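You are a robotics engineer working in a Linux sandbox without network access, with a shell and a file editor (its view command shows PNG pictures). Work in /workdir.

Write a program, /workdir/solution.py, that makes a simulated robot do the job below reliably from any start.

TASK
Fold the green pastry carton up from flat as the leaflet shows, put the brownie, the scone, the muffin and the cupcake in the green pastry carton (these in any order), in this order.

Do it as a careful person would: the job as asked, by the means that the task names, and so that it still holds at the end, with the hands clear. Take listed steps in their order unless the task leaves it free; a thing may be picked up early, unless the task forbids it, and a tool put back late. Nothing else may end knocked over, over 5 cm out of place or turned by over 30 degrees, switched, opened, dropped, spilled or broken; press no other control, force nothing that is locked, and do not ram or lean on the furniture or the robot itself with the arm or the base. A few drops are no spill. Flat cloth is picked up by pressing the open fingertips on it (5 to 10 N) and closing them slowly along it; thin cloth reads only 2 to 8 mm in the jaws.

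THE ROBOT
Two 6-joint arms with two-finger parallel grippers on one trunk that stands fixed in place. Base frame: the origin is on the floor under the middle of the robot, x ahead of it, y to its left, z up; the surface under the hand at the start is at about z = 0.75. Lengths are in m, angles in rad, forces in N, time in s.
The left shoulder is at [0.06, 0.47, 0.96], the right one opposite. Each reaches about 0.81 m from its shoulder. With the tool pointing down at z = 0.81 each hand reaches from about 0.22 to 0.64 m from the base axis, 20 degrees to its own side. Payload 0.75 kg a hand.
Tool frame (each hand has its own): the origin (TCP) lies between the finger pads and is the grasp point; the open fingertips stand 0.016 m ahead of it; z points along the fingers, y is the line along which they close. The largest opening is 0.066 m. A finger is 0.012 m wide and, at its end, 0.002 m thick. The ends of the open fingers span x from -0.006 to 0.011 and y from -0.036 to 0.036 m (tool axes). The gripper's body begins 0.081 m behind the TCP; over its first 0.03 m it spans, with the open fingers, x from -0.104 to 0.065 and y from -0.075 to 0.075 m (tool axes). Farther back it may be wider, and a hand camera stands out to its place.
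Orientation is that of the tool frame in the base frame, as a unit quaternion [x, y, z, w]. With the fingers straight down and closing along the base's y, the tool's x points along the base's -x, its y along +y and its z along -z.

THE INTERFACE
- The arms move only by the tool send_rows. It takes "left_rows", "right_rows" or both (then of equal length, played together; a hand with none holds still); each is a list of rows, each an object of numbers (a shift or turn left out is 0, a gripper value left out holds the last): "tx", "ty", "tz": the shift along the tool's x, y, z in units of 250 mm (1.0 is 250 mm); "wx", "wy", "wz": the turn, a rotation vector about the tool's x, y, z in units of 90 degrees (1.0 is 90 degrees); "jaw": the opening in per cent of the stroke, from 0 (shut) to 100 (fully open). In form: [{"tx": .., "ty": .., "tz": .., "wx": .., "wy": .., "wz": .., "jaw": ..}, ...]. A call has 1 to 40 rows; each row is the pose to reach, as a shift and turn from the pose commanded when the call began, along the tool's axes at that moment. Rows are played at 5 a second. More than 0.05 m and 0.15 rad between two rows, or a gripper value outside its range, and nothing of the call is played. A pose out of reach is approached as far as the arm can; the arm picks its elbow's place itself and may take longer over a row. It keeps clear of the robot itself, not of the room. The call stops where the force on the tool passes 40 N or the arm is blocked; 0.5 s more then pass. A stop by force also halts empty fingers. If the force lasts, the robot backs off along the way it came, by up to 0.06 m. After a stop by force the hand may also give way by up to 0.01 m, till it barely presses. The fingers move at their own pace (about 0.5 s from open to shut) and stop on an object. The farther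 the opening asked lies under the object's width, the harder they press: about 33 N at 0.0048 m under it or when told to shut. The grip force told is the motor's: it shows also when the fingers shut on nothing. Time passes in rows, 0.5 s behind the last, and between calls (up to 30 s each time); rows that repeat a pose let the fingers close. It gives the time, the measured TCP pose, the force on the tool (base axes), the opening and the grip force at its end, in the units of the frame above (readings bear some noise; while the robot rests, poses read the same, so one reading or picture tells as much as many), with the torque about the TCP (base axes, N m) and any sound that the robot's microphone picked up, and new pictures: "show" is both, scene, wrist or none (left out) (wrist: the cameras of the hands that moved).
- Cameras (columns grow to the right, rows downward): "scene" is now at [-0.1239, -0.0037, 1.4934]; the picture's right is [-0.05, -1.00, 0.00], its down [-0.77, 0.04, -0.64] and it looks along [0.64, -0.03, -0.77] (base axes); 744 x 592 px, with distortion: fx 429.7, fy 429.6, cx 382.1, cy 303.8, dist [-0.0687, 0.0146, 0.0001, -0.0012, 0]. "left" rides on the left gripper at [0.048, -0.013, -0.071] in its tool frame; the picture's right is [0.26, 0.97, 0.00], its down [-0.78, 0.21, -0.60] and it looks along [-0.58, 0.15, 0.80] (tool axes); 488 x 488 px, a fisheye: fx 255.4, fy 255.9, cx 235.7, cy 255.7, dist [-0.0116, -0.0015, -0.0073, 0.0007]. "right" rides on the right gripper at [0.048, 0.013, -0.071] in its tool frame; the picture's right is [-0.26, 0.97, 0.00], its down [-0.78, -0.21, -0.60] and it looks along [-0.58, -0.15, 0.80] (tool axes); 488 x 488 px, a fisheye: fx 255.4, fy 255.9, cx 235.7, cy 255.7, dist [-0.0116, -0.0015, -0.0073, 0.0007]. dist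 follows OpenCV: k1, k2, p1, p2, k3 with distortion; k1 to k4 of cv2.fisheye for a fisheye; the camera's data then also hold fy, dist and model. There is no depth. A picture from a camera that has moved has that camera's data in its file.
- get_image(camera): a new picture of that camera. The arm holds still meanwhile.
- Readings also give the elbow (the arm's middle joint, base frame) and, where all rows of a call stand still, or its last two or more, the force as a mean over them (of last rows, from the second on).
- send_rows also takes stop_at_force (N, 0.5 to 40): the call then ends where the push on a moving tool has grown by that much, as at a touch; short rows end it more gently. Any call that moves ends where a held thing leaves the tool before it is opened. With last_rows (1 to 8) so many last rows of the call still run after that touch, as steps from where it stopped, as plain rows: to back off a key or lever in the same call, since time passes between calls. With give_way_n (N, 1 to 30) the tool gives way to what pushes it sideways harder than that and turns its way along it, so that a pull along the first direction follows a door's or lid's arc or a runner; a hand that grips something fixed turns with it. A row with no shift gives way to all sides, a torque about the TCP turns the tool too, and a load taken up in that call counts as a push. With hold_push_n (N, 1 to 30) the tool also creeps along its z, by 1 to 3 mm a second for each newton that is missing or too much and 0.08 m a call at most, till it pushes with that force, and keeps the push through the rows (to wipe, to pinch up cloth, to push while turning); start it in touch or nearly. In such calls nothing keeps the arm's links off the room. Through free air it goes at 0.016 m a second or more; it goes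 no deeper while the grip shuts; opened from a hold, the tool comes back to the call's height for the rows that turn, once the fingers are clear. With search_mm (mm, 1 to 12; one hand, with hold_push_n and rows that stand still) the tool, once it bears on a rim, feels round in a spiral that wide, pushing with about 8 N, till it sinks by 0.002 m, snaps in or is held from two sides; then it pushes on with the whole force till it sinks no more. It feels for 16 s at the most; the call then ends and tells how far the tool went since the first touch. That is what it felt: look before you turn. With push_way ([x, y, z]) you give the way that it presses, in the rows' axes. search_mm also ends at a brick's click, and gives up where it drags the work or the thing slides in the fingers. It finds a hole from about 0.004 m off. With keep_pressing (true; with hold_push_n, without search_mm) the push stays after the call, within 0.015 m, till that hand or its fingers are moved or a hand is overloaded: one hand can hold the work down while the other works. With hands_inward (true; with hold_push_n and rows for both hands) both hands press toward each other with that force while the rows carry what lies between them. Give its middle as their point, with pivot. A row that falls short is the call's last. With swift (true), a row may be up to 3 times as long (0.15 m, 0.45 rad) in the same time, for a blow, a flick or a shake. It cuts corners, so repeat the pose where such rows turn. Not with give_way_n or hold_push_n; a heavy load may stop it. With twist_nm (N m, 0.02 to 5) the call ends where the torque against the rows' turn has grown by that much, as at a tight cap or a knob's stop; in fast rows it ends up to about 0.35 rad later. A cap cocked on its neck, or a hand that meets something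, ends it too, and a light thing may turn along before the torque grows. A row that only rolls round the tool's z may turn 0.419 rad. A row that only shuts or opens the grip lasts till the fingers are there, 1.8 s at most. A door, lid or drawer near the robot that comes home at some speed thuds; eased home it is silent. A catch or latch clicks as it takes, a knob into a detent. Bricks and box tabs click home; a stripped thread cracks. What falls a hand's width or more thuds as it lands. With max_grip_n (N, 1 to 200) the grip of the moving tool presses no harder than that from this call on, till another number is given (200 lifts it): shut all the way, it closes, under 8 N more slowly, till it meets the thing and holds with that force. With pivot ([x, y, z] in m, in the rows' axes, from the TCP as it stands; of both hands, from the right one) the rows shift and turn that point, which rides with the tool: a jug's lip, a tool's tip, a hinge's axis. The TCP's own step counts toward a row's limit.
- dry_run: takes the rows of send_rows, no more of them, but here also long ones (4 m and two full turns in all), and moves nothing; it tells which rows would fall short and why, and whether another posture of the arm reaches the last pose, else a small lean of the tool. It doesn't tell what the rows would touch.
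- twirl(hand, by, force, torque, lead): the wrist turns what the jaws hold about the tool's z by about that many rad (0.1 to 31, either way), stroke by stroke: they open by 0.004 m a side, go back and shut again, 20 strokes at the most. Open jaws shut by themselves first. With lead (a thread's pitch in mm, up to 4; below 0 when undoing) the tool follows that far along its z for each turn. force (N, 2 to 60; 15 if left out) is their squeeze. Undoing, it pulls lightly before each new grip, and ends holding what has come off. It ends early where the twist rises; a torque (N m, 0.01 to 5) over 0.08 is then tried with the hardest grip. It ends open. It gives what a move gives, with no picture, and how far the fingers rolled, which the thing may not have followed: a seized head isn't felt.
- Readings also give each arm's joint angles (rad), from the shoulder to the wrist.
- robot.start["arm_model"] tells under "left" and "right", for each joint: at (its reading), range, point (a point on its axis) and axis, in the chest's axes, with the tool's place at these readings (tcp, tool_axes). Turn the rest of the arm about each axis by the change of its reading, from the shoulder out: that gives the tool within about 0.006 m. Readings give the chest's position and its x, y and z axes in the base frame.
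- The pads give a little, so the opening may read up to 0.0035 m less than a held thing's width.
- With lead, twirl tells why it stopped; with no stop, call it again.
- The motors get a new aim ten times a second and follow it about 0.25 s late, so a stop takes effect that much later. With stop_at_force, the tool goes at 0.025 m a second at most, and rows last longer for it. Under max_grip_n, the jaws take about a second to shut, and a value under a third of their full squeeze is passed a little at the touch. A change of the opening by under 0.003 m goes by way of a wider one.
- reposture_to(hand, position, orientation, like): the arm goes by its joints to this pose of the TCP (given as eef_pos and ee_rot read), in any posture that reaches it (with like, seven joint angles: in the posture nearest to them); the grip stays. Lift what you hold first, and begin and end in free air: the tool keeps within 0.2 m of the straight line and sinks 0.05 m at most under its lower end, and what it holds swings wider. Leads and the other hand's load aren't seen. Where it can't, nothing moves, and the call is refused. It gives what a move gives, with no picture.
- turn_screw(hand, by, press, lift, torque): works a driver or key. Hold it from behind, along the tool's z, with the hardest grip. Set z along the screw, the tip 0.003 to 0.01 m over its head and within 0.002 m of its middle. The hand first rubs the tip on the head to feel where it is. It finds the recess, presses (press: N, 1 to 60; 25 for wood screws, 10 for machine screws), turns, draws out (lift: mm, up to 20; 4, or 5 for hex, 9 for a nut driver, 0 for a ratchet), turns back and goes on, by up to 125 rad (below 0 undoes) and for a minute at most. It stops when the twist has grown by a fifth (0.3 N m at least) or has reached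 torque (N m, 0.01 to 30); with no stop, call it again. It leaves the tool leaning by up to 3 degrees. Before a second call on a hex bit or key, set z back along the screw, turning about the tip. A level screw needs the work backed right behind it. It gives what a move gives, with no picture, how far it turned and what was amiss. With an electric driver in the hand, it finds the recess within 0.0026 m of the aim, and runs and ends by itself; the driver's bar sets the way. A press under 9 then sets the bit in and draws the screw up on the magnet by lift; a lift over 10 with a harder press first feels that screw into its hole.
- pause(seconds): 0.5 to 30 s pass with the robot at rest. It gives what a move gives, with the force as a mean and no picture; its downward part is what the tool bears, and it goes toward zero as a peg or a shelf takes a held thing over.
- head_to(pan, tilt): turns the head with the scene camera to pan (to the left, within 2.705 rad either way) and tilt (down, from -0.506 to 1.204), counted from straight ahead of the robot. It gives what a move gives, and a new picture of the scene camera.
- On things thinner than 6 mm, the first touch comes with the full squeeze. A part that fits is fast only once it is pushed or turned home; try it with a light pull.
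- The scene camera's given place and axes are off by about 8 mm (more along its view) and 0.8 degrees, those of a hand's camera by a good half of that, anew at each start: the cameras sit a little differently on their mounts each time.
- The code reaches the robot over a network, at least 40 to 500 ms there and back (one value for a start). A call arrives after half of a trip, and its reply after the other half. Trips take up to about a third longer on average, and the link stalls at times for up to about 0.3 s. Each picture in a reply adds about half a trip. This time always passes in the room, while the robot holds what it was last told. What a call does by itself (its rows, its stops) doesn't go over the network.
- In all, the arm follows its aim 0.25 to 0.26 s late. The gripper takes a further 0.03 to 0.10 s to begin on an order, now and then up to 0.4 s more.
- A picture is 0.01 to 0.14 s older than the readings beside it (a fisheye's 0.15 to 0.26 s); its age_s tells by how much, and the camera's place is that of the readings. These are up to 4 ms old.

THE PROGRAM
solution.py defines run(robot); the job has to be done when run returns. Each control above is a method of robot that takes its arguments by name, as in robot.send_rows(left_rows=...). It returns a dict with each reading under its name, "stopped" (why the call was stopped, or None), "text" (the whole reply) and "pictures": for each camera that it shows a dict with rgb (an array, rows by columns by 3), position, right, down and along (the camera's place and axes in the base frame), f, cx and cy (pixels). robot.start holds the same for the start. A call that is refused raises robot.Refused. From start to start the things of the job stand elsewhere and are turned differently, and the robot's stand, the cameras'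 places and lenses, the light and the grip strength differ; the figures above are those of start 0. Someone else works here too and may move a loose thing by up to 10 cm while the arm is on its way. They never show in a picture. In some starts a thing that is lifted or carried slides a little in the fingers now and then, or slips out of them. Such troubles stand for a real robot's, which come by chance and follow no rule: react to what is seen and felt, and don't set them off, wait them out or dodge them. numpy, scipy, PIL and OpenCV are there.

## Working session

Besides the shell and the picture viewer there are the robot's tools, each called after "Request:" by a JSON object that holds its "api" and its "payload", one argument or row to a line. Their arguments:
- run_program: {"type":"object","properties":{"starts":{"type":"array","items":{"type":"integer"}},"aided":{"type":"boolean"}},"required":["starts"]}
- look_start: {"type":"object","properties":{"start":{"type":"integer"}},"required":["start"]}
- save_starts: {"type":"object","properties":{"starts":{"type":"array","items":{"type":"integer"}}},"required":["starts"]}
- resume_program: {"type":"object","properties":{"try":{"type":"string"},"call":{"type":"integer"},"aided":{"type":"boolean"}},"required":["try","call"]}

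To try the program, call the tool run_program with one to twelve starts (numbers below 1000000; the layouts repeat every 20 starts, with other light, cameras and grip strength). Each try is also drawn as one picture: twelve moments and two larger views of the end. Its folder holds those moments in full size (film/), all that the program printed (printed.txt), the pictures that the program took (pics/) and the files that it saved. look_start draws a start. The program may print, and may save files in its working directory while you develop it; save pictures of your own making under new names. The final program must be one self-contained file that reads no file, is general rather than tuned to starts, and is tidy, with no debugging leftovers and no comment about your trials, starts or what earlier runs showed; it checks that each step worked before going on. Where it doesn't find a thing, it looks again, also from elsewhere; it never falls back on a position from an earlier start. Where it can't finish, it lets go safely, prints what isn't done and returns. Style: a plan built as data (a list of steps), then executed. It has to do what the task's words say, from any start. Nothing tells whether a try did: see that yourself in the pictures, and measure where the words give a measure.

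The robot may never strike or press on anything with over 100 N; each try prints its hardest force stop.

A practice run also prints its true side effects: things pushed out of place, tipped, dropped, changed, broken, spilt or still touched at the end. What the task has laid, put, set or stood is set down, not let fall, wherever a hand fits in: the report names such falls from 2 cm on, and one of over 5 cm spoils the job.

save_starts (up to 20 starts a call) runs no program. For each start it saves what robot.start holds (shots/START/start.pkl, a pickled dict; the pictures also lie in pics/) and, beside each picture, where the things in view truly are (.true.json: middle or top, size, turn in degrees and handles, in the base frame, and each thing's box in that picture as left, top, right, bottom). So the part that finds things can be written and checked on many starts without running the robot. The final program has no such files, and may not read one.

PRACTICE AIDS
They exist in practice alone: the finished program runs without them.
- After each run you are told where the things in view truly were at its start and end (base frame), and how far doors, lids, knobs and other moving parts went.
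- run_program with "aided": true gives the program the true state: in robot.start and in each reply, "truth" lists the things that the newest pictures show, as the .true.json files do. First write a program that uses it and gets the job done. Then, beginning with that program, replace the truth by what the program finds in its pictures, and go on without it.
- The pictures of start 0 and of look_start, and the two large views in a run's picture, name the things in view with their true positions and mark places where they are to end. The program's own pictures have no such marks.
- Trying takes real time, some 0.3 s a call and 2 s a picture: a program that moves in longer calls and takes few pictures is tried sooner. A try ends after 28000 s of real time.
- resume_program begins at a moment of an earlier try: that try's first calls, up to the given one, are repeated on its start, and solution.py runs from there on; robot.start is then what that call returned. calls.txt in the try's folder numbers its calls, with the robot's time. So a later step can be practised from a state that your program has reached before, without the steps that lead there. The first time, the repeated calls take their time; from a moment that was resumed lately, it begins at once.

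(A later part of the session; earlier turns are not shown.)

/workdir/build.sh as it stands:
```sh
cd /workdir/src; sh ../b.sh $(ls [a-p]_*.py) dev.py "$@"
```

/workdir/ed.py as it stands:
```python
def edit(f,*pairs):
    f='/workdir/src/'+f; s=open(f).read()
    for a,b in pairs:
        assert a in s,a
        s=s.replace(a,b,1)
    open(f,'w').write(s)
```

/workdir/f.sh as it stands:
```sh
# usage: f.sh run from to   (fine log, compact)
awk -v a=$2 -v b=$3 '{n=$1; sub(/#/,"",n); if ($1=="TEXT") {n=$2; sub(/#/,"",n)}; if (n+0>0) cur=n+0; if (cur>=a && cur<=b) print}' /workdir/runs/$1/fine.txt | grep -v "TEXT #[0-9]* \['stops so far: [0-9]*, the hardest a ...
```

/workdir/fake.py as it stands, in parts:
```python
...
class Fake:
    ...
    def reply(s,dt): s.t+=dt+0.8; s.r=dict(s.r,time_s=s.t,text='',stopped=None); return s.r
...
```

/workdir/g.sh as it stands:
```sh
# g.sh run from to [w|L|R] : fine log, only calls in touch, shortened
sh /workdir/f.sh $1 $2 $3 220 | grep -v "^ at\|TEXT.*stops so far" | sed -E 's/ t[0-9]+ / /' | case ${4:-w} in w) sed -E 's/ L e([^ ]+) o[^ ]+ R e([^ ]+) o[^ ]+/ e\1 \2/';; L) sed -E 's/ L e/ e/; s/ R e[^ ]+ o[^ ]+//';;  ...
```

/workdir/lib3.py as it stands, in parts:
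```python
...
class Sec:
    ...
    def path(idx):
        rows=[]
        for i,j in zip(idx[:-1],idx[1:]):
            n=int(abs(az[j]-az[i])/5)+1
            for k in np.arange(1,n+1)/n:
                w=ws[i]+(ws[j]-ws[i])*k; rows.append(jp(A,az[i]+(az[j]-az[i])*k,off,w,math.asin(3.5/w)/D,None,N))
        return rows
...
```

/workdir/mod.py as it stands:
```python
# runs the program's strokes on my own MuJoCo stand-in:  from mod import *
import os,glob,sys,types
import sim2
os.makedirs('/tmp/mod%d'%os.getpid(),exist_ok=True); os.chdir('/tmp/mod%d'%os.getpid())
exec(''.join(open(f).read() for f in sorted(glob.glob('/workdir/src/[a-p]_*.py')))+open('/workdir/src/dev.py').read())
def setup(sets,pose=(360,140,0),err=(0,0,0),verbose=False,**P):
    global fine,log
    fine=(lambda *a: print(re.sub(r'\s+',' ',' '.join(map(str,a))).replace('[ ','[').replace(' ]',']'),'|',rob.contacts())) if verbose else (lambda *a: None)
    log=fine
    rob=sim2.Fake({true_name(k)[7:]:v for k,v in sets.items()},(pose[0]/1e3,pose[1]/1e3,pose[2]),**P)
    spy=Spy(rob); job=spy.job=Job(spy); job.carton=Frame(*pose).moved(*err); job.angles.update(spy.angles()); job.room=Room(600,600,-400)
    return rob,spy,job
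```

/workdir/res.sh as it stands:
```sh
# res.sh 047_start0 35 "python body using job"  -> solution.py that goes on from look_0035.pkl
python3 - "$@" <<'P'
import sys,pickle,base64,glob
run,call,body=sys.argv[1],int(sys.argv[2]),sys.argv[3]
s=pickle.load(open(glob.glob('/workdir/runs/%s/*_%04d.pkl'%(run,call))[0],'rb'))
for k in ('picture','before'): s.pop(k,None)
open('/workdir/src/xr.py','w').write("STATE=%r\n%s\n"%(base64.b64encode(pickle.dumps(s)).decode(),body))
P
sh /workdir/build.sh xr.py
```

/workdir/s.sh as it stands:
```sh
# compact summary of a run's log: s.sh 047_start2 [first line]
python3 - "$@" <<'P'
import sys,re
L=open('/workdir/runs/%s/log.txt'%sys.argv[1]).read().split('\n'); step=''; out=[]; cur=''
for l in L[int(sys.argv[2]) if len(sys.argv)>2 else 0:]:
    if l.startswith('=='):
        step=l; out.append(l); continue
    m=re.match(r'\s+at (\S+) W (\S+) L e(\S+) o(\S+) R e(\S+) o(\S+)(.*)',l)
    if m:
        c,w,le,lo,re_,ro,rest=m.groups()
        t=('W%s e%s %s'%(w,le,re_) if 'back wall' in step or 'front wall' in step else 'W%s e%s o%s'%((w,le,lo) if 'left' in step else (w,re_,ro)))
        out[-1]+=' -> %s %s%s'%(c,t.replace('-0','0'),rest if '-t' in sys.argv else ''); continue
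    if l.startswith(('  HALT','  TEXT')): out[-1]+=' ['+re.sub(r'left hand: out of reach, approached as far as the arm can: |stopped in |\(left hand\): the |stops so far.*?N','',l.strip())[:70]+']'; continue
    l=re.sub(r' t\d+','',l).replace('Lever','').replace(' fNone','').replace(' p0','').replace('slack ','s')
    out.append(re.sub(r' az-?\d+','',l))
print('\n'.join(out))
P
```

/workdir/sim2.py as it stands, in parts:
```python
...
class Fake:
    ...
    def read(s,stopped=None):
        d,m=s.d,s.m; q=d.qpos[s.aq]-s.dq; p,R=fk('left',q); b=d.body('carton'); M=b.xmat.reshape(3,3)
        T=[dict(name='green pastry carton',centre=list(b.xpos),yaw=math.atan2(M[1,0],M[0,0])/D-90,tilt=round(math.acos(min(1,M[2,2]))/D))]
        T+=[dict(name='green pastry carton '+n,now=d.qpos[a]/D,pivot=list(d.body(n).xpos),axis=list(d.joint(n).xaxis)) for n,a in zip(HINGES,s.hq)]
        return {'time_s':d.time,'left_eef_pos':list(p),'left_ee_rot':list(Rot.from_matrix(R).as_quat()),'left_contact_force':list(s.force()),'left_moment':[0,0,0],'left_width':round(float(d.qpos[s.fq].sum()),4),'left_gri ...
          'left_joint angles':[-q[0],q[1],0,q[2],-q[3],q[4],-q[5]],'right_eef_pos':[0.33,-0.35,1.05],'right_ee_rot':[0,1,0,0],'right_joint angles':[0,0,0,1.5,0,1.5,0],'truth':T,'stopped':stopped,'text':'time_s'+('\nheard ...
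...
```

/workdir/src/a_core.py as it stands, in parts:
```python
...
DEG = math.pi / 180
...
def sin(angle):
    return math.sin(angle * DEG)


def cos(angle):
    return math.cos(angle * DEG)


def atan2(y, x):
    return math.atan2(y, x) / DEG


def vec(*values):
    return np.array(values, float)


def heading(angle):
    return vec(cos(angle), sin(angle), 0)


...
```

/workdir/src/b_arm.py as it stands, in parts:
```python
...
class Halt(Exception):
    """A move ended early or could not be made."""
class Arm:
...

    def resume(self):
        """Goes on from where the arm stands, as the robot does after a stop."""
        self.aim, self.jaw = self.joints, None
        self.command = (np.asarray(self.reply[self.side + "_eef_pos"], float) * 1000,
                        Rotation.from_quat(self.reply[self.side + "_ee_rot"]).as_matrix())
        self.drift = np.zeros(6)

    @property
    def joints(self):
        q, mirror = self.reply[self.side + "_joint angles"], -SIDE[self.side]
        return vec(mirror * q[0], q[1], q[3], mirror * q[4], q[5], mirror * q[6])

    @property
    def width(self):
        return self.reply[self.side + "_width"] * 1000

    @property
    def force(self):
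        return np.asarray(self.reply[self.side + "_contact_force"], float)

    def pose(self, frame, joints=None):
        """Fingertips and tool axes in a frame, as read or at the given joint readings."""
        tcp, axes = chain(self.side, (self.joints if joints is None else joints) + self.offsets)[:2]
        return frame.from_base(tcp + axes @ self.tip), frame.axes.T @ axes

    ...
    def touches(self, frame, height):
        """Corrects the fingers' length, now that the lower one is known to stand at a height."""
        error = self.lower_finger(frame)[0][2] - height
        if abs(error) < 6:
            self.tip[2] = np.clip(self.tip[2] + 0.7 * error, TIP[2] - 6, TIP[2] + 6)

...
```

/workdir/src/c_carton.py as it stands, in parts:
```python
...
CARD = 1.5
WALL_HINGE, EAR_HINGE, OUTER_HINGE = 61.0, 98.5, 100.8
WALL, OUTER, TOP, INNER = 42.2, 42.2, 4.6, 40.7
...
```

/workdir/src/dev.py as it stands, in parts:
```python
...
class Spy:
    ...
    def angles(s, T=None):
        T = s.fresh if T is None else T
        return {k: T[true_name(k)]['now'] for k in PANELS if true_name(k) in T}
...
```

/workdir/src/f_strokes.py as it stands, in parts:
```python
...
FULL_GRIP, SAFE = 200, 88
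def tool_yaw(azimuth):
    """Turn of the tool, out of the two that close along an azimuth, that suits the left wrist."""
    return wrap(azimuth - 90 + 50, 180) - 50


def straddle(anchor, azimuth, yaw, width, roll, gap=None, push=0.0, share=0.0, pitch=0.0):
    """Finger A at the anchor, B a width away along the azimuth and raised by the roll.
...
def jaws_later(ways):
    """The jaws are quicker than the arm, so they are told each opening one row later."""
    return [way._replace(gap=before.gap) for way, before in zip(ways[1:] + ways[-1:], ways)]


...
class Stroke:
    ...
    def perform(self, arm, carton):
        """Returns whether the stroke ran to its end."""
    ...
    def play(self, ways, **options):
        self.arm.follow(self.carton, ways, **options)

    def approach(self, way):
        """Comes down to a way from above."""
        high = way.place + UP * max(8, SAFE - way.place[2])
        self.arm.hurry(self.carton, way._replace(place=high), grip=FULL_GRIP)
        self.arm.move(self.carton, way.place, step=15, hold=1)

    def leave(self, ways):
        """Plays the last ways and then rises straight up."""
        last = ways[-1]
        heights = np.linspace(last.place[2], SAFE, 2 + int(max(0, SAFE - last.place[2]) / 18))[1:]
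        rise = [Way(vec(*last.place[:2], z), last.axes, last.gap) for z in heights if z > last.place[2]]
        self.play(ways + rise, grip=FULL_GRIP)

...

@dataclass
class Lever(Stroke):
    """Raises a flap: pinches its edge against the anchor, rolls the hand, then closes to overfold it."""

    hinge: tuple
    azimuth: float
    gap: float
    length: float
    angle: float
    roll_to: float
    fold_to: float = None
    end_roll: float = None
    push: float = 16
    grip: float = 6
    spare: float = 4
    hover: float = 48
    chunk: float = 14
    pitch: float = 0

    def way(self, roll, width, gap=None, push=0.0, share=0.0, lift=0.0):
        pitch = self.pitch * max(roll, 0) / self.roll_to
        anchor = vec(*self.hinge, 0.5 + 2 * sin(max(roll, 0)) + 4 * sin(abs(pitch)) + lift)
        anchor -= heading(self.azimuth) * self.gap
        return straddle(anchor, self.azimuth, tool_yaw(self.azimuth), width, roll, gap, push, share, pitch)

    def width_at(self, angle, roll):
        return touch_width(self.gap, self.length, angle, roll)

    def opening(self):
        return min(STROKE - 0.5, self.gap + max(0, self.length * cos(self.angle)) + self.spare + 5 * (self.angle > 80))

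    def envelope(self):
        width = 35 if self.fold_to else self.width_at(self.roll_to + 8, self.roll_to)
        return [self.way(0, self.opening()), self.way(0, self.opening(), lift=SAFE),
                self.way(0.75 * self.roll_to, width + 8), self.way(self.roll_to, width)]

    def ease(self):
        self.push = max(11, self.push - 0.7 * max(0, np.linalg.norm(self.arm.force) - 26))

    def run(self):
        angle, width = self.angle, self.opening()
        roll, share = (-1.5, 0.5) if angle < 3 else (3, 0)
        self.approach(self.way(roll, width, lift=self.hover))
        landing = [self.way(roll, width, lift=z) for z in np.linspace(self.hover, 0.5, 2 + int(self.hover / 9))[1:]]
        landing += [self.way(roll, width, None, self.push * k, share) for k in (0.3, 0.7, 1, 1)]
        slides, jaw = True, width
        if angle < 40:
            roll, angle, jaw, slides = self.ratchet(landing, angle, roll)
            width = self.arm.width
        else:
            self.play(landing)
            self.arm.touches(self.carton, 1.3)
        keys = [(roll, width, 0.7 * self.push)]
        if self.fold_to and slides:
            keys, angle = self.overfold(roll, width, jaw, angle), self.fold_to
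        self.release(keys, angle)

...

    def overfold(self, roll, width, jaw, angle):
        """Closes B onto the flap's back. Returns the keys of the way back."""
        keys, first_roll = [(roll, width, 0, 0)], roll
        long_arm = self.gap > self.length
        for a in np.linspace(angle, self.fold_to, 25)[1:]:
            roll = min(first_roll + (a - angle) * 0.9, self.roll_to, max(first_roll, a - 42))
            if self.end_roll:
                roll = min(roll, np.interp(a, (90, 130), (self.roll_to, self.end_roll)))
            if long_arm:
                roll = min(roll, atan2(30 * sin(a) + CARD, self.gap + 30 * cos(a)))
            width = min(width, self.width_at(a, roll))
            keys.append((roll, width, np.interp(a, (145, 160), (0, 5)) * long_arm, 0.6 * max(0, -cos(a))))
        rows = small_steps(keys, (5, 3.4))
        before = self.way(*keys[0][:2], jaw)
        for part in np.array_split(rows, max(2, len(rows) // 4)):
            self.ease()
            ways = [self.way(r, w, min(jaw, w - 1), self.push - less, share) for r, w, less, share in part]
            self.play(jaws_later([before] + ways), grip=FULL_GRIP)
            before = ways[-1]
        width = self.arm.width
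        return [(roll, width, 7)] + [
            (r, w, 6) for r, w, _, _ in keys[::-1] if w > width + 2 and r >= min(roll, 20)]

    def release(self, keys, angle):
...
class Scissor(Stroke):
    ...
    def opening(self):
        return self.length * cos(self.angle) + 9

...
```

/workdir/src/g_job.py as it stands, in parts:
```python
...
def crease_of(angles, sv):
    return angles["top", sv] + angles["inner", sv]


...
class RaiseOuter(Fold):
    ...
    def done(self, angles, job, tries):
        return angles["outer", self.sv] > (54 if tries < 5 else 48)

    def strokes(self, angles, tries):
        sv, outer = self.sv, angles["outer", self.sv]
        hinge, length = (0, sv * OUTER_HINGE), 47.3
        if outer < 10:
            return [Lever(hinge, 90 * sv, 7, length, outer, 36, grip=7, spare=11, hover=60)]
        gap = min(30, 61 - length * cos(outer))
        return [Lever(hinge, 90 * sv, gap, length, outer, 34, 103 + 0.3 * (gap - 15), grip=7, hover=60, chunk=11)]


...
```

```bash
cd /workdir; cp src/f_strokes.py old/f_strokes_052.py; python3 - <<'P'
import re
s=open('src/f_strokes.py').read()
a=s.index('    def run(self):\n        angle, width = self.angle, self.opening()')
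b=s.index('    def overfold(self, roll, width, jaw, angle):')
s=s[:a]+'''    def landing(self, roll, share=0.0):
        """Hovers over the anchor, and returns the ways down and into the push."""
        width = self.opening()
        self.approach(self.way(roll, width, lift=self.hover))
        return ([self.way(roll, width, lift=z) for z in np.linspace(self.hover, 0.5, 2 + int(self.hover / 9))[1:]]
                + [self.way(roll, width, None, self.push * k, share) for k in (0.3, 0.7, 1, 1)])

    def run(self):
        roll, angle, jaw, slides = 2, self.angle, self.opening(), True
        if angle < 3:
            roll, angle, jaw, slides = self.ratchet(7, 1, self.catch_edge())
        elif angle < 40:
            width = self.width_at(angle, roll)
            self.play(self.landing(roll) + [self.way(roll, width + 0.5, width - 7, self.push)] * 4, grip=self.grip)
            self.arm.touches(self.carton, 1.3)
            depth = self.length * sin(angle - roll) - self.gap * sin(roll)
            roll, angle, jaw, slides = self.ratchet(roll, depth, width - 7)
        else:
            self.play(self.landing(roll))
            self.arm.touches(self.carton, 1.3)
        keys = [(roll, self.arm.width, 0.7 * self.push)]
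        if self.fold_to and slides:
            keys, angle = self.overfold(roll, self.arm.width, jaw, angle), self.fold_to
        self.release(keys, angle)

    def catch_edge(self):
        """Pinches the edge of a flap that lies flat and lifts it a little, till it holds. Returns the opening asked."""
        width, wide = self.width_at(0, 0) - 1.5, self.opening()
        jaw, ways = width - 5.5, self.landing(-1.5, 0.5)
        for roll, grip in ((-1.5, 0), (-0.8, 2), (-2.2, 0), (-1.2, 3)):
            ways = ways or ([self.way(r, wide, None, 9) for r in (5, 3, 1)]
                            + [self.way(roll, wide, None, self.push * k, 0.5) for k in (0.8, 1)])
            ways += [self.way(roll, width + 2, jaw, self.push, 0.5)] * 4
            ways += [self.way(roll, width + 1, jaw, self.push, share) for share in (0.33, 0.17)]
            ways += [self.way(roll + (7 - roll) * (k / 3) ** 1.5, width, jaw, self.push) for k in range(4)]
            self.play(ways, grip=self.grip + grip)
            self.arm.touches(self.carton, 1.3)
            if self.arm.width > jaw + 1.2 and self.arm.squeeze > 1.5:
                return jaw
            ways = []
        raise Halt("the edge slips from the finger")

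    def ratchet(self, roll, depth, jaw):
        """Rolls the hand with the flap's edge pinched at a depth on B.

        Returns roll, flap angle, opening asked, and whether the edge now slides along B."""
        def angle_at(r):
            return r + math.asin(np.clip((depth + self.gap * sin(r)) / self.length, -1, 1)) / DEG

        slides = False
        while roll < self.roll_to and not slides:
            self.ease()
            rolls = np.linspace(roll, min(self.roll_to, roll + self.chunk), 4)
            widths = np.array([self.width_at(angle_at(r), r) for r in rolls])
            widths += self.arm.width - widths[0]
            if widths[-1] - 5 < jaw:
                jaw = min(jaw - 3.5, widths[-1] - 6)
            self.play([self.way(r, w, jaw, self.push + r / 10) for r, w in zip(rolls[1:], widths[1:])], grip=self.grip)
            roll, ahead = rolls[-1], widths[-1] - self.arm.width
            slides = bool(self.fold_to) and angle_at(roll) - roll > (26 if ahead > 3 else 42)
            if depth < 6 and self.arm.width < jaw + 1:
                break
        angle = angle_at(roll)
        if slides:
            angle = max(angle, min(a for a in range(20, 120) if self.width_at(a, roll) < self.arm.width or a == 119))
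        return roll, angle, jaw, slides

'''+s[b:]
a=s.index('@dataclass\nclass Scissor')
s=s[:a]+'''@dataclass
class Knuckle(Lever):
    """Stands the inner wall up, then pinches its root and lifts it, so that the narrow top is creased too."""

    # B's rise and its way inward
    PATH = ((0.8, 0.7), (1.6, 1), (2.4, 1.5), (3.2, 2.2), (4, 3.2), (4.6, 4.5), (5, 6))

    def envelope(self):
        return [self.way(0, self.opening()), self.way(0, self.opening(), lift=SAFE), self.way(18, 36)]

    def reach(self):
        """How far out B stands."""
        place, axes = self.arm.pose(self.carton)
        return place @ heading(self.azimuth) + abs(axes[:, 1] @ heading(self.azimuth)) * self.arm.width / 2

    def run(self):
        self.play(self.landing(2))
        self.arm.touches(self.carton, 1.3)
        wide, near = self.opening(), self.gap + 3.5
        ways = [self.way(np.interp(width, (near, wide - 8), (0, 2)), width, None, self.push)
                for width in np.linspace(wide, near, int((wide - near) / 3.4) + 1)]
        self.play(jaws_later(ways) + ways[-1:])
        for jaw in self.gap - vec(3, 7, 11):
            self.play([self.way(0, jaw + 2, jaw, self.push)] * 4, grip=5)
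            if self.arm.width > jaw + 0.8:
                break
        root, start = self.arm.width, self.reach()
        keys = [(atan2(up, root - inward), math.hypot(up, root - inward)) for up, inward in self.PATH]
        roll, jaw = keys[-1][0], root - 9
        self.play([self.way(r, width - 2, jaw, self.push + 3) for r, width in keys], grip=12)
        for _ in range(2):
            if start - self.reach() < 5.5:
                roll, jaw = roll + 2, jaw - 3.4
                self.play([self.way(roll, self.arm.width - 4, jaw, self.push + 3)] * 2, grip=13)
        self.release([(roll, self.arm.width, 7)], 150)


'''+s[a:]
a=s.index('@dataclass\nclass RollOver')
s=s[:a]+'''@dataclass
class RollOver(Stroke):
    """Rolls a creased end wall over the ears and pushes its tabs home.

    Points are (outward from the wall's hinge, up). The slope is the inner wall's, downward from the level."""

    sv: int
    outer: float
    crease: float

    RADIUS, SPAN, PART = 32, 58, 40

    def way(self, a, b_out, push=0.0, spare=0.0, roll=0.0):
        width = b_out - a[0]
        return straddle(vec(0, self.sv * (OUTER_HINGE + a[0]), a[1]), 90 * self.sv, tool_yaw(90 * self.sv),
                        width, roll, max(0, width + spare), push, 0.3)

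    def on_inner_wall(self, outer, slope, radius):
        top = outer + (180 + slope - outer) * 0.53
        out = OUTER * cos(outer) + TOP * cos(top) - radius * cos(slope) - CARD / 2 * sin(slope)
        up = OUTER * sin(outer) + TOP * sin(top) - radius * sin(slope) + CARD / 2 * (1 + cos(slope))
        return vec(out, up)

    def envelope(self):
        first, low = self.on_inner_wall(self.outer, self.outer + self.crease - 180, self.RADIUS), vec(-36, 10)
        return [self.way(first, first[0] + self.SPAN), self.way(low, low[0] + self.SPAN)]

    def play_parts(self, ways, **options):
        for first in range(0, len(ways), self.PART):
            self.play(ways[first:first + self.PART], **options)

    def run(self):
        self.arm.heard = ""
        self.hook()
        self.clamp_home()

    def hook(self):
        """A bears on the inner wall, which levers the outer wall upright, and then B closes in behind it."""
        first = self.outer + self.crease - 180
        a = self.on_inner_wall(self.outer, first, self.RADIUS)
        self.approach(self.way(a + (0, 9), a[0] + self.SPAN))
        ways = [self.way(a + (0, 4), a[0] + self.SPAN)]
        for slope in np.linspace(first, 30, 4 + int((30 - first) / 5)):
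            outer = np.interp(slope, (first, 0, 12, 30), (self.outer, self.outer + 11, 79, 88))
            a = self.on_inner_wall(outer, slope, self.RADIUS)
            ways.append(self.way(a, a[0] + self.SPAN, 1))
        for slope, b_out in ((36, 19), (42, 13), (48, 8), (54, 4), (60, 2), (66, 1), (72, 0.75), (72, 0.75)):
            ways.append(self.way(self.on_inner_wall(89, slope, self.RADIUS - 2), b_out, 2))
        self.play_parts(jaws_later(ways))

    def clamp_home(self):
        """Squeezes both walls together, strokes the inner one down and lets go."""
        shut, outside = -TOP - CARD / 2, CARD / 2
        self.play_parts([self.way(self.on_inner_wall(90, slope, self.RADIUS - 2), outside, 2, -12)
                         for slope in (78, 84, 90, 90, 90, 90)], grip=7)
        for grip, keys in ((9, [(12, 4), (12, 8), (12, 8), (11, 14), (11, 14), (10, 18), (10, 18), (8, 20), (8, 20)]),
                           (FULL_GRIP, [(9, 12)] * 4)):
            if "click" not in self.arm.heard:
                self.play_parts([self.way((shut, up), outside, push, -6) for up, push in keys], grip=grip)
        for roll in (3, 6, 9):
            if "click" not in self.arm.heard:
                self.play([self.way((shut, 9), outside, 15, -9, roll)] * 2)
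        self.leave([self.way((shut, 11), outside, 0, -6)]
                   + [self.way((shut - 0.7 * k, 11 + 0.3 * k), outside + 0.3 * k) for k in (4, 12, 24, 36, 50, 50)])
'''
open('src/f_strokes.py','w').write(s)
from ed import edit
edit('b_arm.py',('''    @property
    def force(self):''','''    @property
    def squeeze(self):
        return self.reply[self.side + "_gripper_force"]

    @property
    def force(self):'''))
edit('g_job.py',('''        hinge, length = (0, sv * OUTER_HINGE), 47.3
        if outer < 10:
            return [Lever(hinge, 90 * sv, 7, length, outer, 36, grip=7, spare=11, hover=60)]
        gap = min(30, 61 - length * cos(outer))
        return [Lever(hinge, 90 * sv, gap, length, outer, 34, 103 + 0.3 * (gap - 15), grip=7, hover=60, chunk=11)]''',
'''        hinge, length = (0, sv * OUTER_HINGE), 45
        if outer < 17:
            return [Lever(hinge, 90 * sv, 10, length, outer, 46, grip=7, spare=9, hover=60)]
        gap = min(32, 61 - length * cos(outer))
        return [Lever(hinge, 90 * sv, gap, length, outer, 34, 98, grip=7, hover=60, chunk=11)]'''),
('return angles["outer", self.sv] > (54 if tries < 5 else 48)','return angles["outer", self.sv] > (49 if tries < 5 else 44)'))
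P
sh res.sh 047_start0 299 "def run(robot):
    job = resumed(robot)
    job.perform(Knuckle((0,-(OUTER_HINGE+OUTER+TOP)),-90,27,42,41,18,push=17,spare=5))
    dev_run(robot,[RaiseOuter(RIGHT), StandWall(BACK, RIGHT), StandWall(FRONT, RIGHT)],job)"
cat > /tmp/t3.py <<'E'
import sys; sys.path.insert(0,'/workdir')
from mod import *
def case(outer,top,inner,ear=80,wall=87,**k):
    sets={('wall',1):wall/0.92,('wall',-1):wall/0.92,('outer',-1):outer/0.92,('top',-1):top/0.92,('inner',-1):inner/0.92}
    sets.update({('ear',a,b):ear/0.92 for a in (1,-1) for b in (1,-1)})
    return sets
if __name__=='__main__':
    rob,spy,job=setup(case(*map(float,sys.argv[1:4])),pose=(340,220,0),verbose=True,mt=0.4); RollOver.PART=3
    a=spy.angles(); job.perform(RollOver(-1,a['outer',-1],crease_of(a,-1)))
E
python3 /tmp/t3.py 48 52 42 | sed -E 's/ L e[^ ]+ o[^ ]+ R//' | cut -c1-170
```

```text
 #0 t0 RollOver slack -4 | 
 #1 n7 t2 [-0. -161.6 87.8] [-0. -103.6 87.9] w58.0 g0 F0,0,0 W 87/87 e86/86 o48/52/42 c0,0,-0 | 
 #2 n3 t3 [-0. -161.6 65.9] [-0. -103.6 65.9] w58.0 g0 F0,0,0 W 87/87 e86/86 o48/52/42 c0,0,-0 | 
 #3 n3 t4 [-0.4 -156.8 53.4] [-0.4 -98.8 53.5] w58.0 g0 F-0,-0,0 W 87/87 e85/85 o51/57/46 c0,0,0 | 
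 #4 n3 t6 [-0.5 -151.3 48.5] [-0.4 -93.3 48.6] w58.0 g0 F-0,-0,0 W 87/87 e86/85 o55/61/49 c-0,0,0 | fin1|rinner=0.3
 #5 n3 t7 [-0.5 -147.7 44.] [-0.4 -89.7 44.] w58.0 g0 F-0,-0,4 W 87/87 e86/86 o58/64/53 c-0,0,0 | rbackear|rinner=2.4 rfrontear|rinner=3.2 fin1|rinner=4.0
 #6 n3 t8 [-0.4 -138.6 42.6] [-0.3 -80.7 42.1] w57.9 g0 F0,-1,2 W 88/88 e90/100 o66/62/54 c0,2,-0 | rbackear|rinner=0.4 rfrontear|rinner=2.8 fin1|rinner=2.2
 #7 n3 t9 [-0. -130.7 35.6] [-0.1 -72.7 35.4] w58.0 g0 F-0,0,3 W 88/91 e88/89 o77/61/59 c0,2,0 | rbackear|rinner=5.9 rfrontear|rinner=2.2 fin1|rinner=2.9
 #8 n3 t10 [-0.1 -125.4 28.] [-0.1 -67.4 28.] w58.0 g0 F-0,0,1 W 88/90 e89/89 o81/66/60 c0,2,0 | rbackear|rinner=2.3 fin1|rinner=1.0
 #9 n3 t11 [0.2 -113. 23.] [0.1 -77.7 22.6] w35.3 g20 F-0,-0,5 W 88/90 e88/89 o81/19/108 c1,-5,0 | rbackear|rinner=3.1 rfrontear|rinner=1.8 fin-1|router=13.0 fin-1|rwallt
 #10 n3 t12 [-0.8 -101.9 12.9] [-0.8 -84. 13.] w17.9 g1 F0,-0,-0 W 88/89 e89/89 o88/71/91 c-0,-0,0 | rbackear|rinner=1.2 rfrontear|rinner=1.4 fin-1|router=1.5 fin1|rinner
 #11 n2 t13 [-0.8 -101.9 12.9] [-0.8 -84. 13.] w17.9 g1 F0,-0,-0 W 88/89 e89/89 o88/71/91 c-0,-0,0 | rbackear|rinner=1.7 rfrontear|rinner=0.5 fin-1|router=1.5 fin1|rinner
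 #12 n3 t14 [-1. -100. 10.4] [-1. -95.1 10.4] w4.9 g7 F-0,-0,-0 W 88/89 e89/89 o89/80/101 c-0,1,-0 | carton|fin1=1.7 rbackear|router=0.3 rbackear|rinner=2.8 rfrontear|rou
 #13 n3 t15 [-1.1 -100. 10.4] [-1.1 -95.1 10.4] w4.9 g7 F-0,-0,-0 W 88/89 e89/89 o89/81/101 c-0,1,-0 | carton|fin1=4.1 rfrontear|router=0.4 rfrontear|rinner=4.1 fin-1|rou
 #14 n3 t16 [-2.3 -98.4 6.1] [-2.3 -93.6 6.2] w4.8 g9 F-0,-0,-0 W 88/89 e89/89 o89/79/102 c-2,3,-0 | carton|fin1=2.6 rbackear|router=0.4 rbackear|rinner=3.7 rfrontear|rou
 #15 n3 t17 [-3.3 -97.2 1.4] [-3.3 -92.4 1.4] w4.8 g9 F-0,1,16 W 88/89 e89/89 o89/77/104 c-3,4,0 | carton|fin1=18.2 rbackear|router=0.4 rbackear|rinner=3.6 rfrontear|rout
 #16 n3 t18 [-3.3 -97.3 1.4] [-3.3 -92.5 1.4] w4.8 g9 F-1,0,20 W 88/89 e89/89 o89/77/104 c-3,4,0 | carton|fin1=18.5 rbackear|router=0.3 rbackear|rinner=3.0 rfrontear|rout
 #17 n3 t20 [-3.2 -97.2 1.4] [-3.2 -92.7 1.5] w4.5 g21 F0,-1,4 W 87/88 e89/89 o89/77/104 c-2,4,-0 | carton|fin1=10.1 rbackear|router=1.1 rbackear|rinner=10.5 rfrontear|ro
 #18 n1 t20 [-3.1 -97.3 1.5] [-3.1 -92.8 1.5] w4.5 g21 F-1,0,2 W 87/87 e89/89 o89/77/104 c-2,4,-0 | carton|fin1=8.8 rbackear|router=1.2 rbackear|rinner=10.7 rfrontear|rou
 #19 n2 t21 [-3.2 -97.1 1.7] [-3.2 -92.6 1.5] w4.5 g21 F-2,3,20 W 87/87 e89/89 o89/77/104 c-2,4,-0 | carton|fin1=15.4 rbackear|router=0.9 rbackear|rinner=7.7 rfrontear|ro
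 #20 n2 t22 [-3.3 -97.1 2.] [-3.3 -92.7 1.6] w4.4 g21 F-1,2,14 W 86/87 e89/89 o89/76/105 c-2,4,-0 | carton|fin1=18.0 rbackear|router=0.8 rbackear|rinner=7.5 rfrontear|rou
 #21 n2 t23 [-3.9 -95.3 2.2] [-3.8 -90.9 1.7] w4.4 g21 F-0,-4,9 W 87/88 e90/90 o91/73/108 c-1,6,-1 | carton|fin1=14.3 rbackear|router=11.3 rbackear|rinner=7.0 rfrontear|r
 #22 n11 t26 [0.1 -116.6 88.2] [0.1 -60.5 88.2] w56.1 g0 F0,0,0 W 87/88 e85/86 o51/53/63 c0,11,-0 | 
```

Request:
{"api": "resume_program", "payload": {
  "try": "047_start0",
  "call": 299,
  "aided": true
}}

```text
start 0: the program ran to its end; ended at 886 s after 45 calls; force stops 0; side effects: none; picture: runs/053_start0/film.png
truly, at the start (base frame, m): green pastry carton middle [0.287, 0.125, 0.751], turned -83.0 degrees; brownie middle [0.363, -0.296, 0.767], turned -105.0 degrees; green pastry carton inside top [0.291, 0.126, 0.752], turned -83.0 degrees; scone middle [0.276, -0.274, 0.77], turned -95.0 degrees; muffin middle [0.299, -0.187, 0.776], turned -90.0 degrees; cupcake middle [0.386, -0.209, 0.78], turned -100.0 degrees; sponge middle [0.53, -0.32, 0.766]; green pastry carton right outer wall middle [0.303, 0.004, 0.751], turned to 0.0 degrees (shut 90.0, open 0.0); green pastry carton right wall top middle [0.306, -0.019, 0.751], turned to 0.0 degrees (shut 90.0, open 0.0); green pastry carton right inner wall middle [0.308, -0.041, 0.751], turned to 0.0 degrees (shut 90.0, open 0.0); green pastry carton right front ear middle [0.223, -0.008, 0.751], turned to 0.0 degrees (shut 90.0, open 0.0); green pastry carton right back ear middle [0.383, 0.012, 0.751], turned to 0.0 degrees (shut 90.0, open 0.0); green pastry carton front wall middle [0.206, 0.115, 0.751], turned to 0.0 degrees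 (shut 90.0, open 0.0); green pastry carton back wall middle [0.369, 0.136, 0.751], turned to 0.0 degrees (shut 90.0, open 0.0); marker pen middle [0.53, -0.22, 0.759], turned -2.0 degrees; steel platter middle [0.331, -0.242, 0.755], turned -105.0 degrees
truly, at the end (base frame, m): green pastry carton middle [0.322, 0.211, 0.751], turned -91.0 degrees; brownie middle [0.363, -0.296, 0.767], turned -105.0 degrees; green pastry carton inside top [0.326, 0.211, 0.752], turned -91.0 degrees; scone middle [0.276, -0.274, 0.77], turned -95.0 degrees; muffin middle [0.299, -0.187, 0.776], turned -90.0 degrees; cupcake middle [0.386, -0.209, 0.78], turned -100.0 degrees; green pastry carton right inner wall middle [0.32, 0.094, 0.803], turned to 36.1 degrees (shut 90.0, open 0.0); green pastry carton right wall top middle [0.32, 0.081, 0.784], turned to 45.1 degrees (shut 90.0, open 0.0); green pastry carton right front ear middle [0.284, 0.11, 0.772], turned to 83.5 degrees (shut 90.0, open 0.0); green pastry carton right outer wall middle [0.32, 0.095, 0.767], turned to 47.1 degrees (shut 90.0, open 0.0); green pastry carton front wall middle [0.259, 0.211, 0.772], turned to 85.7 degrees (shut 90.0, open 0.0); green pastry carton back wall middle [0.384, 0.21, 0.772], turned to 86.1 degrees (shut 90.0, open 0.0); green pastry carton left front ear middle [0.286, 0.316, 0.772], turned to 75.5 degrees (shut 90.0, open 0.0); green pastry carton left back ear middle [0.361, 0.316, 0.772], turned to 74.2 degrees (shut 90.0, open 0.0); green pastry carton left outer wall middle [0.324, 0.333, 0.751], turned to 0.1 degrees (shut 90.0, open 0.0); order card middle [0.5, 0.05, 0.75], turned -88.0 degrees
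truly, parts that move: green pastry carton right outer wall turns from 90 (shut) to 0 (open) degrees: 0 at the start, -0.1 to 98.4 on the way, 47.1 at the end; green pastry carton right wall top turns from 90 (shut) to 0 (open) degrees: 0 at the start, 0 to 101.4 on the way, 45.1 at the end; green pastry carton right inner wall turns from 90 (shut) to 0 (open) degrees: 0 at the start, 0 to 75.2 on the way, 36.1 at the end; green pastry carton right front ear turns from 90 (shut) to 0 (open) degrees: 0 at the start, 0 to 128.8 on the way, 83.5 at the end; green pastry carton right back ear turns from 90 (shut) to 0 (open) degrees: 0 at the start, 0 to 127.9 on the way, 83.8 at the end; green pastry carton front wall turns from 90 (shut) to 0 (open) degrees: 0 at the start, 0 to 91.7 on the way, 85.7 at the end; green pastry carton back wall turns from 90 (shut) to 0 (open) degrees: 0 at the start, 0 to 90.4 on the way, 86.1 at the end; green pastry carton left front ear turns from 90 (shut) to 0 (open) degrees: 75.8 at the start, 75.5 to 75.8 on the way, 75.5 at the end
```

```bash
cd /workdir; sh s.sh 053_start0;  sh g.sh 053_start0 302 330 R | sed -E 's/ W [^ ]+//' | grep -v "\] w[0-9.]* g0 F[^ ]*,-[0-9] "| cut -c1-125
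```

```text
 #299 (0,-148 gap27 a41 r18) s64
== raise the right end wall #306 t789 real 23 -> 354,216,1 W79/86 e70/80 o0/53/37
 #307 (0,-101 gap10 a0 r46) s7 -> 354,218,0 W79/84 e75/80 o26/53/38
 #315 (0,-101 gap20 a26 r34 f98) s46 [HALT row 5 held thing left the tool;] -> 359,232,-6 W78/79 e76/80 o46/43/36
 #325 (0,-101 gap30 a46 r34 f98) s54 -> 359,234,-5 W78/78 e78/80 o50/45/36
== stand the back wall upright #332 t851 real 108
 #332 Carry(327,222,0 1) s7 -> 329,219,-0 W86/78 e74/76 84/80
== stand the front wall upright #337 t866 real 126
 #337 (-61,0 gap22 a78 r6 f91) s13 -> 332,218,0 W86/86 e74/76 84/84
end #344 real 150

 #302 n10 [-0.5 -186.4 3.5] [-0.5 -120.4 1.4] w66.0 g0 F-0,3,21 e62/85 o-0/1/40 c0,0,0
 #303 n11 [0 -153 1.7] [-0.1 -124.1 1.5] w28.9 g0 F-1,-1,16 e62/81 o-0/9/72 c1,-1,0
 #304 n4 [-0.1 -150.2 1.7] [-0.3 -124.1 1.5] w26.1 g3 F3,-6,15 e62/81 o-0/11/75 c1,-0,0
 #305 n7 [-1.2 -141.8 5.7] [-0.5 -123.7 1.4] w18.6 g10 F4,-10,16 e71/92 o-0/101/26 c2,-0,-0
== raise the right end wall #306 real 23
 #307 Lever(0,-101 az-90 gap10 a0 r46 fNone p0) slack 7
 #308 n7 [1.6 -155.4 89.9] [1.1 -89.6 91.5] w65.8 g0 F-6,9,1 e70/80 o0/53/37 c0,0,0
 #309 n3 [0.5 -156.8 56.9] [0.5 -91 58.7] w65.8 g0 F1,-1,3 e70/80 o0/53/37 c0,0,0
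 #310 n21 [-1.1 -144.2 8.3] [-1.1 -90.1 1.6] w54.5 g6 F2,-3,15 e70/80 o10/84/37 c-0,-0,0
 #311 n3 [-2.7 -139.8 20.2] [-0.6 -90.1 2] w52.9 g8 F4,-6,14 e78/80 o27/84/35 c0,0,0
 #312 n3 [-4 -132.6 30.4] [0.1 -90.8 2.6] w50.4 g5 F4,-8,16 e91/81 o44/82/33 c1,0,-0
 #313 n3 [-3.7 -126 37] [0.8 -91.2 3.7] w48.4 g4 F3,-8,24 e99/84 o56/81/30 c1,1,-1
 #315 Lever(0,-101 az-90 gap20 a26 r34 f98 p0) slack 46
 #316 n7 [-0 -144.9 90.4] [-0.4 -79.3 88] w65.7 g0 F-6,8,1 e75/80 o26/53/38 c0,0,0
 #317 n3 [-0.3 -145.9 63.6] [-0.3 -80.3 61.1] w65.7 g0 F1,-0,3 e75/80 o26/53/38 c0,0,0
 #318 n15 [1.1 -138.6 3.8] [0.5 -80 1.4] w58.6 g5 F3,-3,15 e75/80 o28/59/38 c0,-0,0
 #319 n3 [-0.5 -130.4 12] [0.1 -80 1] w51.6 g2 F1,-5,15 e79/82 o52/57/38 c0,-0,0
 #320 n5 [-2.8 -121.5 27.4] [0.2 -81 2.1] w47.8 g0 F3,-7,12 e86/86 o74/55/38 c-0,0,0
 TEXT #321 ['stopped in row 5 (left hand): the held thing left the tool; the commanded pose is now the measured one']
 #321 n5 [-4.3 -109.2 19.6] [-2.3 -82.3 2] w32.2 g0 F1,-1,3 e88/123 o84/42/36 c9,9,-5
 HALT stopped in row 5 (left hand): the held thing left the tool; 
 #325 n11 [19.1 -82.7 111] [-46.6 -82.5 111] w65.7 g0 F-3,4,0 e76/80 o46/43/36 c6,14,-6
 #325 Lever(0,-101 az-90 gap30 a46 r34 f98 p0) slack 54
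 #326 n7 [0.2 -134.5 87.6] [-0.3 -68.8 85.6] w65.7 g0 F-6,6,1 e76/80 o46/43/36 c0,0,0
 #327 n3 [0.7 -135.1 62.2] [0.3 -69.5 59.6] w65.7 g0 F0,-1,2 e76/80 o46/43/36 c0,0,0
 #328 n11 [1.8 -134.9 3.8] [1.4 -69.2 1.3] w65.8 g1 F1,0,19 e76/80 o46/43/36 c0,0,0
 #329 n7 [-1.9 -123.4 24.8] [1.3 -71.6 2.3] w56.6 g0 F3,-6,14 e84/85 o70/43/36 c-0,-1,0
 #330 n6 [-1.5 -106.7 23.9] [1.4 -73.1 2.4] w40.0 g0 F2,-6,18 e128/129 o98/43/36 c-0,0,0
```

```bash
cd /workdir; python3 - <<'P'
from ed import edit
edit('f_strokes.py',('''            outer = np.interp(slope, (first, 0, 12, 30), (self.outer, self.outer + 11, 79, 88))
            a = self.on_inner_wall(outer, slope, self.RADIUS)
''','''            outer = max(np.interp(slope, (first, -5), (self.outer, self.outer + 7)),
                        np.interp(slope, (-15, -5, 1.3, 7.5, 20, 33), (40, 58, 66, 72, 80, 84)))
            a = self.on_inner_wall(outer, slope, np.interp(slope, (2, 25), (self.RADIUS, self.LATE_RADIUS)))
'''),('''        for slope, b_out in ((36, 19), (42, 13), (48, 8), (54, 4), (60, 2), (66, 1), (72, 0.75), (72, 0.75)):
            ways.append(self.way(self.on_inner_wall(89, slope, self.RADIUS - 2), b_out, 2))''',
'''        for slope, b_out in ((37, 24), (44, 17), (50, 11), (56, 6), (62, 3), (67, 1.5), (72, 0.75), (72, 0.75)):
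            ways.append(self.way(self.on_inner_wall(min(89, 80 + slope / 7.5), slope, self.LATE_RADIUS), b_out, 2))'''),
('RADIUS, SPAN, PART = 32, 58, 40','RADIUS, LATE_RADIUS, SPAN, PART = 33, 26, 58, 40'),
('self.on_inner_wall(90, slope, self.RADIUS - 2), outside, 2, -12)','self.on_inner_wall(90, slope, self.LATE_RADIUS), outside, 2, -12)'),
('[(12, 4), (12, 8), (12, 8), (11, 14), (11, 14), (10, 18), (10, 18), (8, 20), (8, 20)]','[(16, 4), (16, 8), (16, 8), (15, 12), (15, 12), (14, 15), (13, 15), (12, 17), (11, 17)]'),
('(FULL_GRIP, [(9, 12)] * 4)','(FULL_GRIP, [(11, 12)] * 4)'))
P
python3 /tmp/t3.py 47 45 36 | sed -E 's/ L e[^ ]+ o[^ ]+ R//' | cut -c1-100 | sed -n 5,18p
sh res.sh 053_start0 344 "def run(robot):
    job = resumed(robot); RollOver.PART=3; RollEnd.tries=1
    dev_run(robot,[RollEnd(RIGHT)],job)"
```

```text
 #4 n3 t6 [-0.4 -156.6 54.5] [-0.3 -98.6 54.6] w58.0 g0 F-0,-0,0 W 87/87 e85/85 o52/55/45 c0,0,0 | f
 #5 n3 t7 [-0.4 -151.8 48.8] [-0.3 -93.8 48.8] w58.0 g0 F-0,-0,1 W 87/87 e86/85 o55/61/49 c-0,0,0 | 
 #6 n3 t8 [-0.4 -145.9 44.] [-0.3 -87.9 44.] w58.0 g0 F-0,-0,1 W 87/87 e86/86 o59/64/52 c-0,0,0 | fi
 #7 n3 t9 [-0.4 -139. 43.] [-0.3 -81. 42.8] w58.0 g0 F-0,0,3 W 87/87 e88/91 o64/63/54 c-0,1,0 | rbac
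 #8 n3 t10 [-0.3 -137.9 42.] [-0.3 -79.8 41.9] w58.1 g1 F-1,1,8 W 87/87 e95/97 o66/58/59 c0,1,0 | rb
 #9 n3 t11 [-0.3 -133.7 38.9] [-0.2 -75.6 38.6] w58.1 g0 F-2,1,11 W 90/90 e119/120 o73/49/69 c0,1,0 
 #10 n3 t12 [2.5 -110.1 29.1] [2.6 -79.8 29.] w30.3 g0 F-0,0,1 W 91/91 e89/89 o83/63/69 c2,-2,0 | rb
 #11 n3 t13 [0.8 -103.5 17.9] [0.8 -84.1 18.] w19.4 g2 F0,-0,1 W 90/90 e89/89 o87/75/78 c2,-1,0 | rb
 #12 n2 t14 [0.6 -100.6 17.3] [0.6 -87. 17.3] w13.6 g2 F-0,0,1 W 89/89 e89/89 o88/79/84 c1,2,0 | rba
 #13 n3 t15 [0.9 -100.2 17.] [0.9 -91.9 17.1] w8.3 g7 F-0,1,3 W 89/89 e89/89 o89/76/99 c2,2,0 | cart
 #14 n3 t16 [1. -100.2 17.] [1. -92.5 17.1] w7.7 g7 F-0,1,4 W 89/89 e89/89 o89/75/101 c2,2,0 | carto
 #15 n3 t17 [0.9 -99.6 16.4] [0.9 -94.3 16.4] w5.3 g9 F-0,1,7 W 89/89 e89/89 o89/85/97 c2,2,0 | rbac
 TEXT #16 ['heard: click, click'] | rbackear|router=0.5 rbackear|rinner=3.5 rfrontear|router=0.4 rfr
 #16 n3 t18 [0.9 -99.4 13.7] [0.9 -94.1 13.7] w5.3 g9 F-0,1,12 W 89/89 e90/90 o91/89/92 c2,2,0 | rba
```

Request:
{"api": "resume_program", "payload": {
  "try": "053_start0",
  "call": 344,
  "aided": true
}}

```text
start 0: the program ran to its end; ended at 928 s after 24 calls; force stops 0; side effects: none; picture: runs/054_start0/film.png
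truly, at the start (base frame, m): green pastry carton middle [0.287, 0.125, 0.751], turned -83.0 degrees; brownie middle [0.363, -0.296, 0.767], turned -105.0 degrees; green pastry carton inside top [0.291, 0.126, 0.752], turned -83.0 degrees; scone middle [0.276, -0.274, 0.77], turned -95.0 degrees; muffin middle [0.299, -0.187, 0.776], turned -90.0 degrees; cupcake middle [0.386, -0.209, 0.78], turned -100.0 degrees; sponge middle [0.53, -0.32, 0.766]; green pastry carton right outer wall middle [0.303, 0.004, 0.751], turned to 0.0 degrees (shut 90.0, open 0.0); green pastry carton right wall top middle [0.306, -0.019, 0.751], turned to 0.0 degrees (shut 90.0, open 0.0); green pastry carton right inner wall middle [0.308, -0.041, 0.751], turned to 0.0 degrees (shut 90.0, open 0.0); green pastry carton right front ear middle [0.223, -0.008, 0.751], turned to 0.0 degrees (shut 90.0, open 0.0); green pastry carton right back ear middle [0.383, 0.012, 0.751], turned to 0.0 degrees (shut 90.0, open 0.0); green pastry carton front wall middle [0.206, 0.115, 0.751], turned to 0.0 degrees (shut 90.0, open 0.0); green pastry carton back wall middle [0.369, 0.136, 0.751], turned to 0.0 degrees (shut 90.0, open 0.0); marker pen middle [0.53, -0.22, 0.759], turned -2.0 degrees; steel platter middle [0.331, -0.242, 0.755], turned -105.0 degrees
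truly, at the end (base frame, m): green pastry carton middle [0.324, 0.213, 0.751], turned -91.0 degrees; brownie middle [0.363, -0.296, 0.767], turned -105.0 degrees; green pastry carton inside top [0.328, 0.213, 0.752], turned -91.0 degrees; scone middle [0.276, -0.274, 0.77], turned -95.0 degrees; muffin middle [0.299, -0.187, 0.776], turned -90.0 degrees; cupcake middle [0.386, -0.209, 0.78], turned -100.0 degrees; green pastry carton right wall top middle [0.323, 0.114, 0.794], turned to 77.2 degrees (shut 90.0, open 0.0); green pastry carton right inner wall middle [0.323, 0.117, 0.773], turned to 101.7 degrees (shut 90.0, open 0.0); green pastry carton right outer wall middle [0.323, 0.112, 0.772], turned to 89.4 degrees (shut 90.0, open 0.0); green pastry carton front wall middle [0.263, 0.214, 0.772], turned to 89.3 degrees (shut 90.0, open 0.0); green pastry carton back wall middle [0.386, 0.212, 0.772], turned to 86.8 degrees (shut 90.0, open 0.0); green pastry carton left front ear middle [0.29, 0.319, 0.771], turned to 75.2 degrees (shut 90.0, open 0.0); green pastry carton left back ear middle [0.363, 0.318, 0.772], turned to 74.0 degrees (shut 90.0, open 0.0); green pastry carton left outer wall middle [0.326, 0.335, 0.751], turned to 0.0 degrees (shut 90.0, open 0.0); order card middle [0.5, 0.05, 0.75], turned -88.0 degrees; open cake box middle [0.528, 0.205, 0.784], turned -94.0 degrees
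truly, parts that move: green pastry carton right outer wall turns from 90 (shut) to 0 (open) degrees: 0 at the start, -0.1 to 98.4 on the way, 89.4 at the end; green pastry carton right wall top turns from 90 (shut) to 0 (open) degrees: 0 at the start, 0 to 101.4 on the way, 77.2 at the end; green pastry carton right inner wall turns from 90 (shut) to 0 (open) degrees: 0 at the start, 0 to 121.8 on the way, 101.7 at the end; green pastry carton right front ear turns from 90 (shut) to 0 (open) degrees: 0 at the start, 0 to 128.8 on the way, 89.5 at the end; green pastry carton right back ear turns from 90 (shut) to 0 (open) degrees: 0 at the start, 0 to 127.9 on the way, 89.5 at the end; green pastry carton front wall turns from 90 (shut) to 0 (open) degrees: 0 at the start, 0 to 91.9 on the way, 89.3 at the end; green pastry carton back wall turns from 90 (shut) to 0 (open) degrees: 0 at the start, 0 to 90.4 on the way, 86.8 at the end; green pastry carton left front ear turns from 90 (shut) to 0 (open) degrees: 75.8 at the start, 75.2 to 75.8 on the way, 75.2 at the end
```

```bash
cd /workdir; sh g.sh 054_start0 345 375 R | cut -c1-125
```

```text
 #345 n7 [-1.3 -167.6 85.8] [-1.1 -109.8 86] w57.8 g0 F-6,7,2 W 86/86 e84/84 o47/45/36 c0,0,-0
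 #346 n3 [-0.5 -168.2 70.6] [-0.1 -110.4 70.7] w57.8 g0 F-0,-1,3 W 86/86 e84/84 o47/45/36 c0,0,-0
 #347 n3 [0.4 -162.3 57.7] [0.3 -104.5 57.8] w57.8 g0 F6,-8,-3 W 86/86 e84/84 o47/54/40 c0,0,-0
 #348 n3 [0.8 -155.4 52.1] [0.3 -97.6 52.2] w57.8 g0 F6,-10,-4 W 86/85 e84/84 o50/61/45 c-0,0,-0
 #349 n3 [2.2 -151.1 49] [1.8 -93.3 49] w57.8 g0 F4,-8,-2 W 86/85 e84/84 o52/64/47 c1,1,-0
 #350 n3 [1.6 -145 43.4] [1.5 -87.2 43.5] w57.8 g0 F5,-9,-0 W 86/85 e88/89 o58/67/49 c1,1,-0
 #351 n3 [2.2 -138 42] [2.1 -80.3 41.8] w57.7 g0 F5,-9,-1 W 86/86 e96/97 o66/66/49 c1,2,-0
 #352 n3 [1.9 -137.1 41] [1.8 -79.3 40.8] w57.8 g0 F-4,4,8 W 86/87 e97/99 o68/59/58 c1,2,-0
 #353 n3 [2.7 -135.3 39.9] [2.3 -77.5 39] w57.8 g0 F2,-6,8 W 88/88 e101/102 o71/51/67 c1,2,-0
 #354 n3 [3.7 -116.3 35.6] [3.6 -84.7 34.8] w31.6 g3 F1,-3,12 W 88/92 e88/106 o78/45/78 c3,-6,-0
 #355 n3 [3.9 -112.6 35.2] [3.8 -88 34.8] w24.6 g19 F-6,4,23 W 88/92 e89/105 o83/11/113 c3,-6,-0
 #356 n2 [4.4 -111.4 35.3] [4.4 -90.9 34.8] w20.5 g20 F-4,3,22 W 88/92 e89/103 o86/4/122 c3,-6,-0
 #357 n3 [6.5 -114.2 35] [6.4 -93.4 34.6] w20.8 g7 F-8,12,25 W 88/92 e89/102 o86/12/116 c4,-8,0
 #358 n3 [6.4 -113.3 33.7] [6.4 -92.9 33.3] w20.4 g6 F-4,8,21 W 88/92 e89/101 o87/14/116 c4,-8,0
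 #359 n3 [0.9 -100.4 13.2] [0.9 -94.8 13.2] w5.6 g17 F2,-3,8 W 87/89 e90/90 o90/67/113 c1,1,-0
 #360 n3 [0.3 -100.9 13.2] [0.3 -95.2 13.2] w5.7 g11 F-2,3,13 W 87/89 e90/90 o90/67/113 c1,1,-0
 #361 n3 [0.7 -101 9.6] [0.7 -95 9.6] w6.0 g9 F2,-1,13 W 87/89 e90/90 o90/74/107 c1,1,-0
 #362 n3 [0.7 -100.6 8.7] [0.7 -95.4 8.8] w5.2 g33 F1,-2,12 W 87/89 e90/90 o90/74/106 c1,1,-0
 #363 n1 [0.7 -100.6 8.7] [0.7 -95.4 8.8] w5.2 g33 F1,-0,12 W 87/89 e90/90 o90/74/106 c1,1,-0
 #364 n2 [0.9 -100.9 8.5] [0.9 -95.4 8.3] w5.5 g33 F3,-6,12 W 87/89 e90/90 o91/76/105 c1,1,-0
 #365 n2 [0.6 -101.7 9] [0.6 -96 8.5] w5.7 g33 F4,-7,10 W 87/89 e90/90 o91/78/102 c1,1,-0
 #366 n2 [1 -101.9 9.1] [1.1 -95.4 8.2] w6.6 g33 F4,-9,10 W 87/89 e90/90 o91/80/100 c1,1,-0
 #367 n11 [2.8 -114.4 88.4] [2.4 -58.1 88.5] w56.3 g0 F1,-0,-4 W 87/89 e90/90 o89/77/102 c2,2,-0
 #368 n9 [20 -84.2 112.7] [-46 -84.5 112.8] w66.0 g0 F5,-6,-3 W 87/89 e90/90 o89/77/102 c2,2,-0
FAILED Unfinished('the flap does not stay up')
end #368 real 74
```

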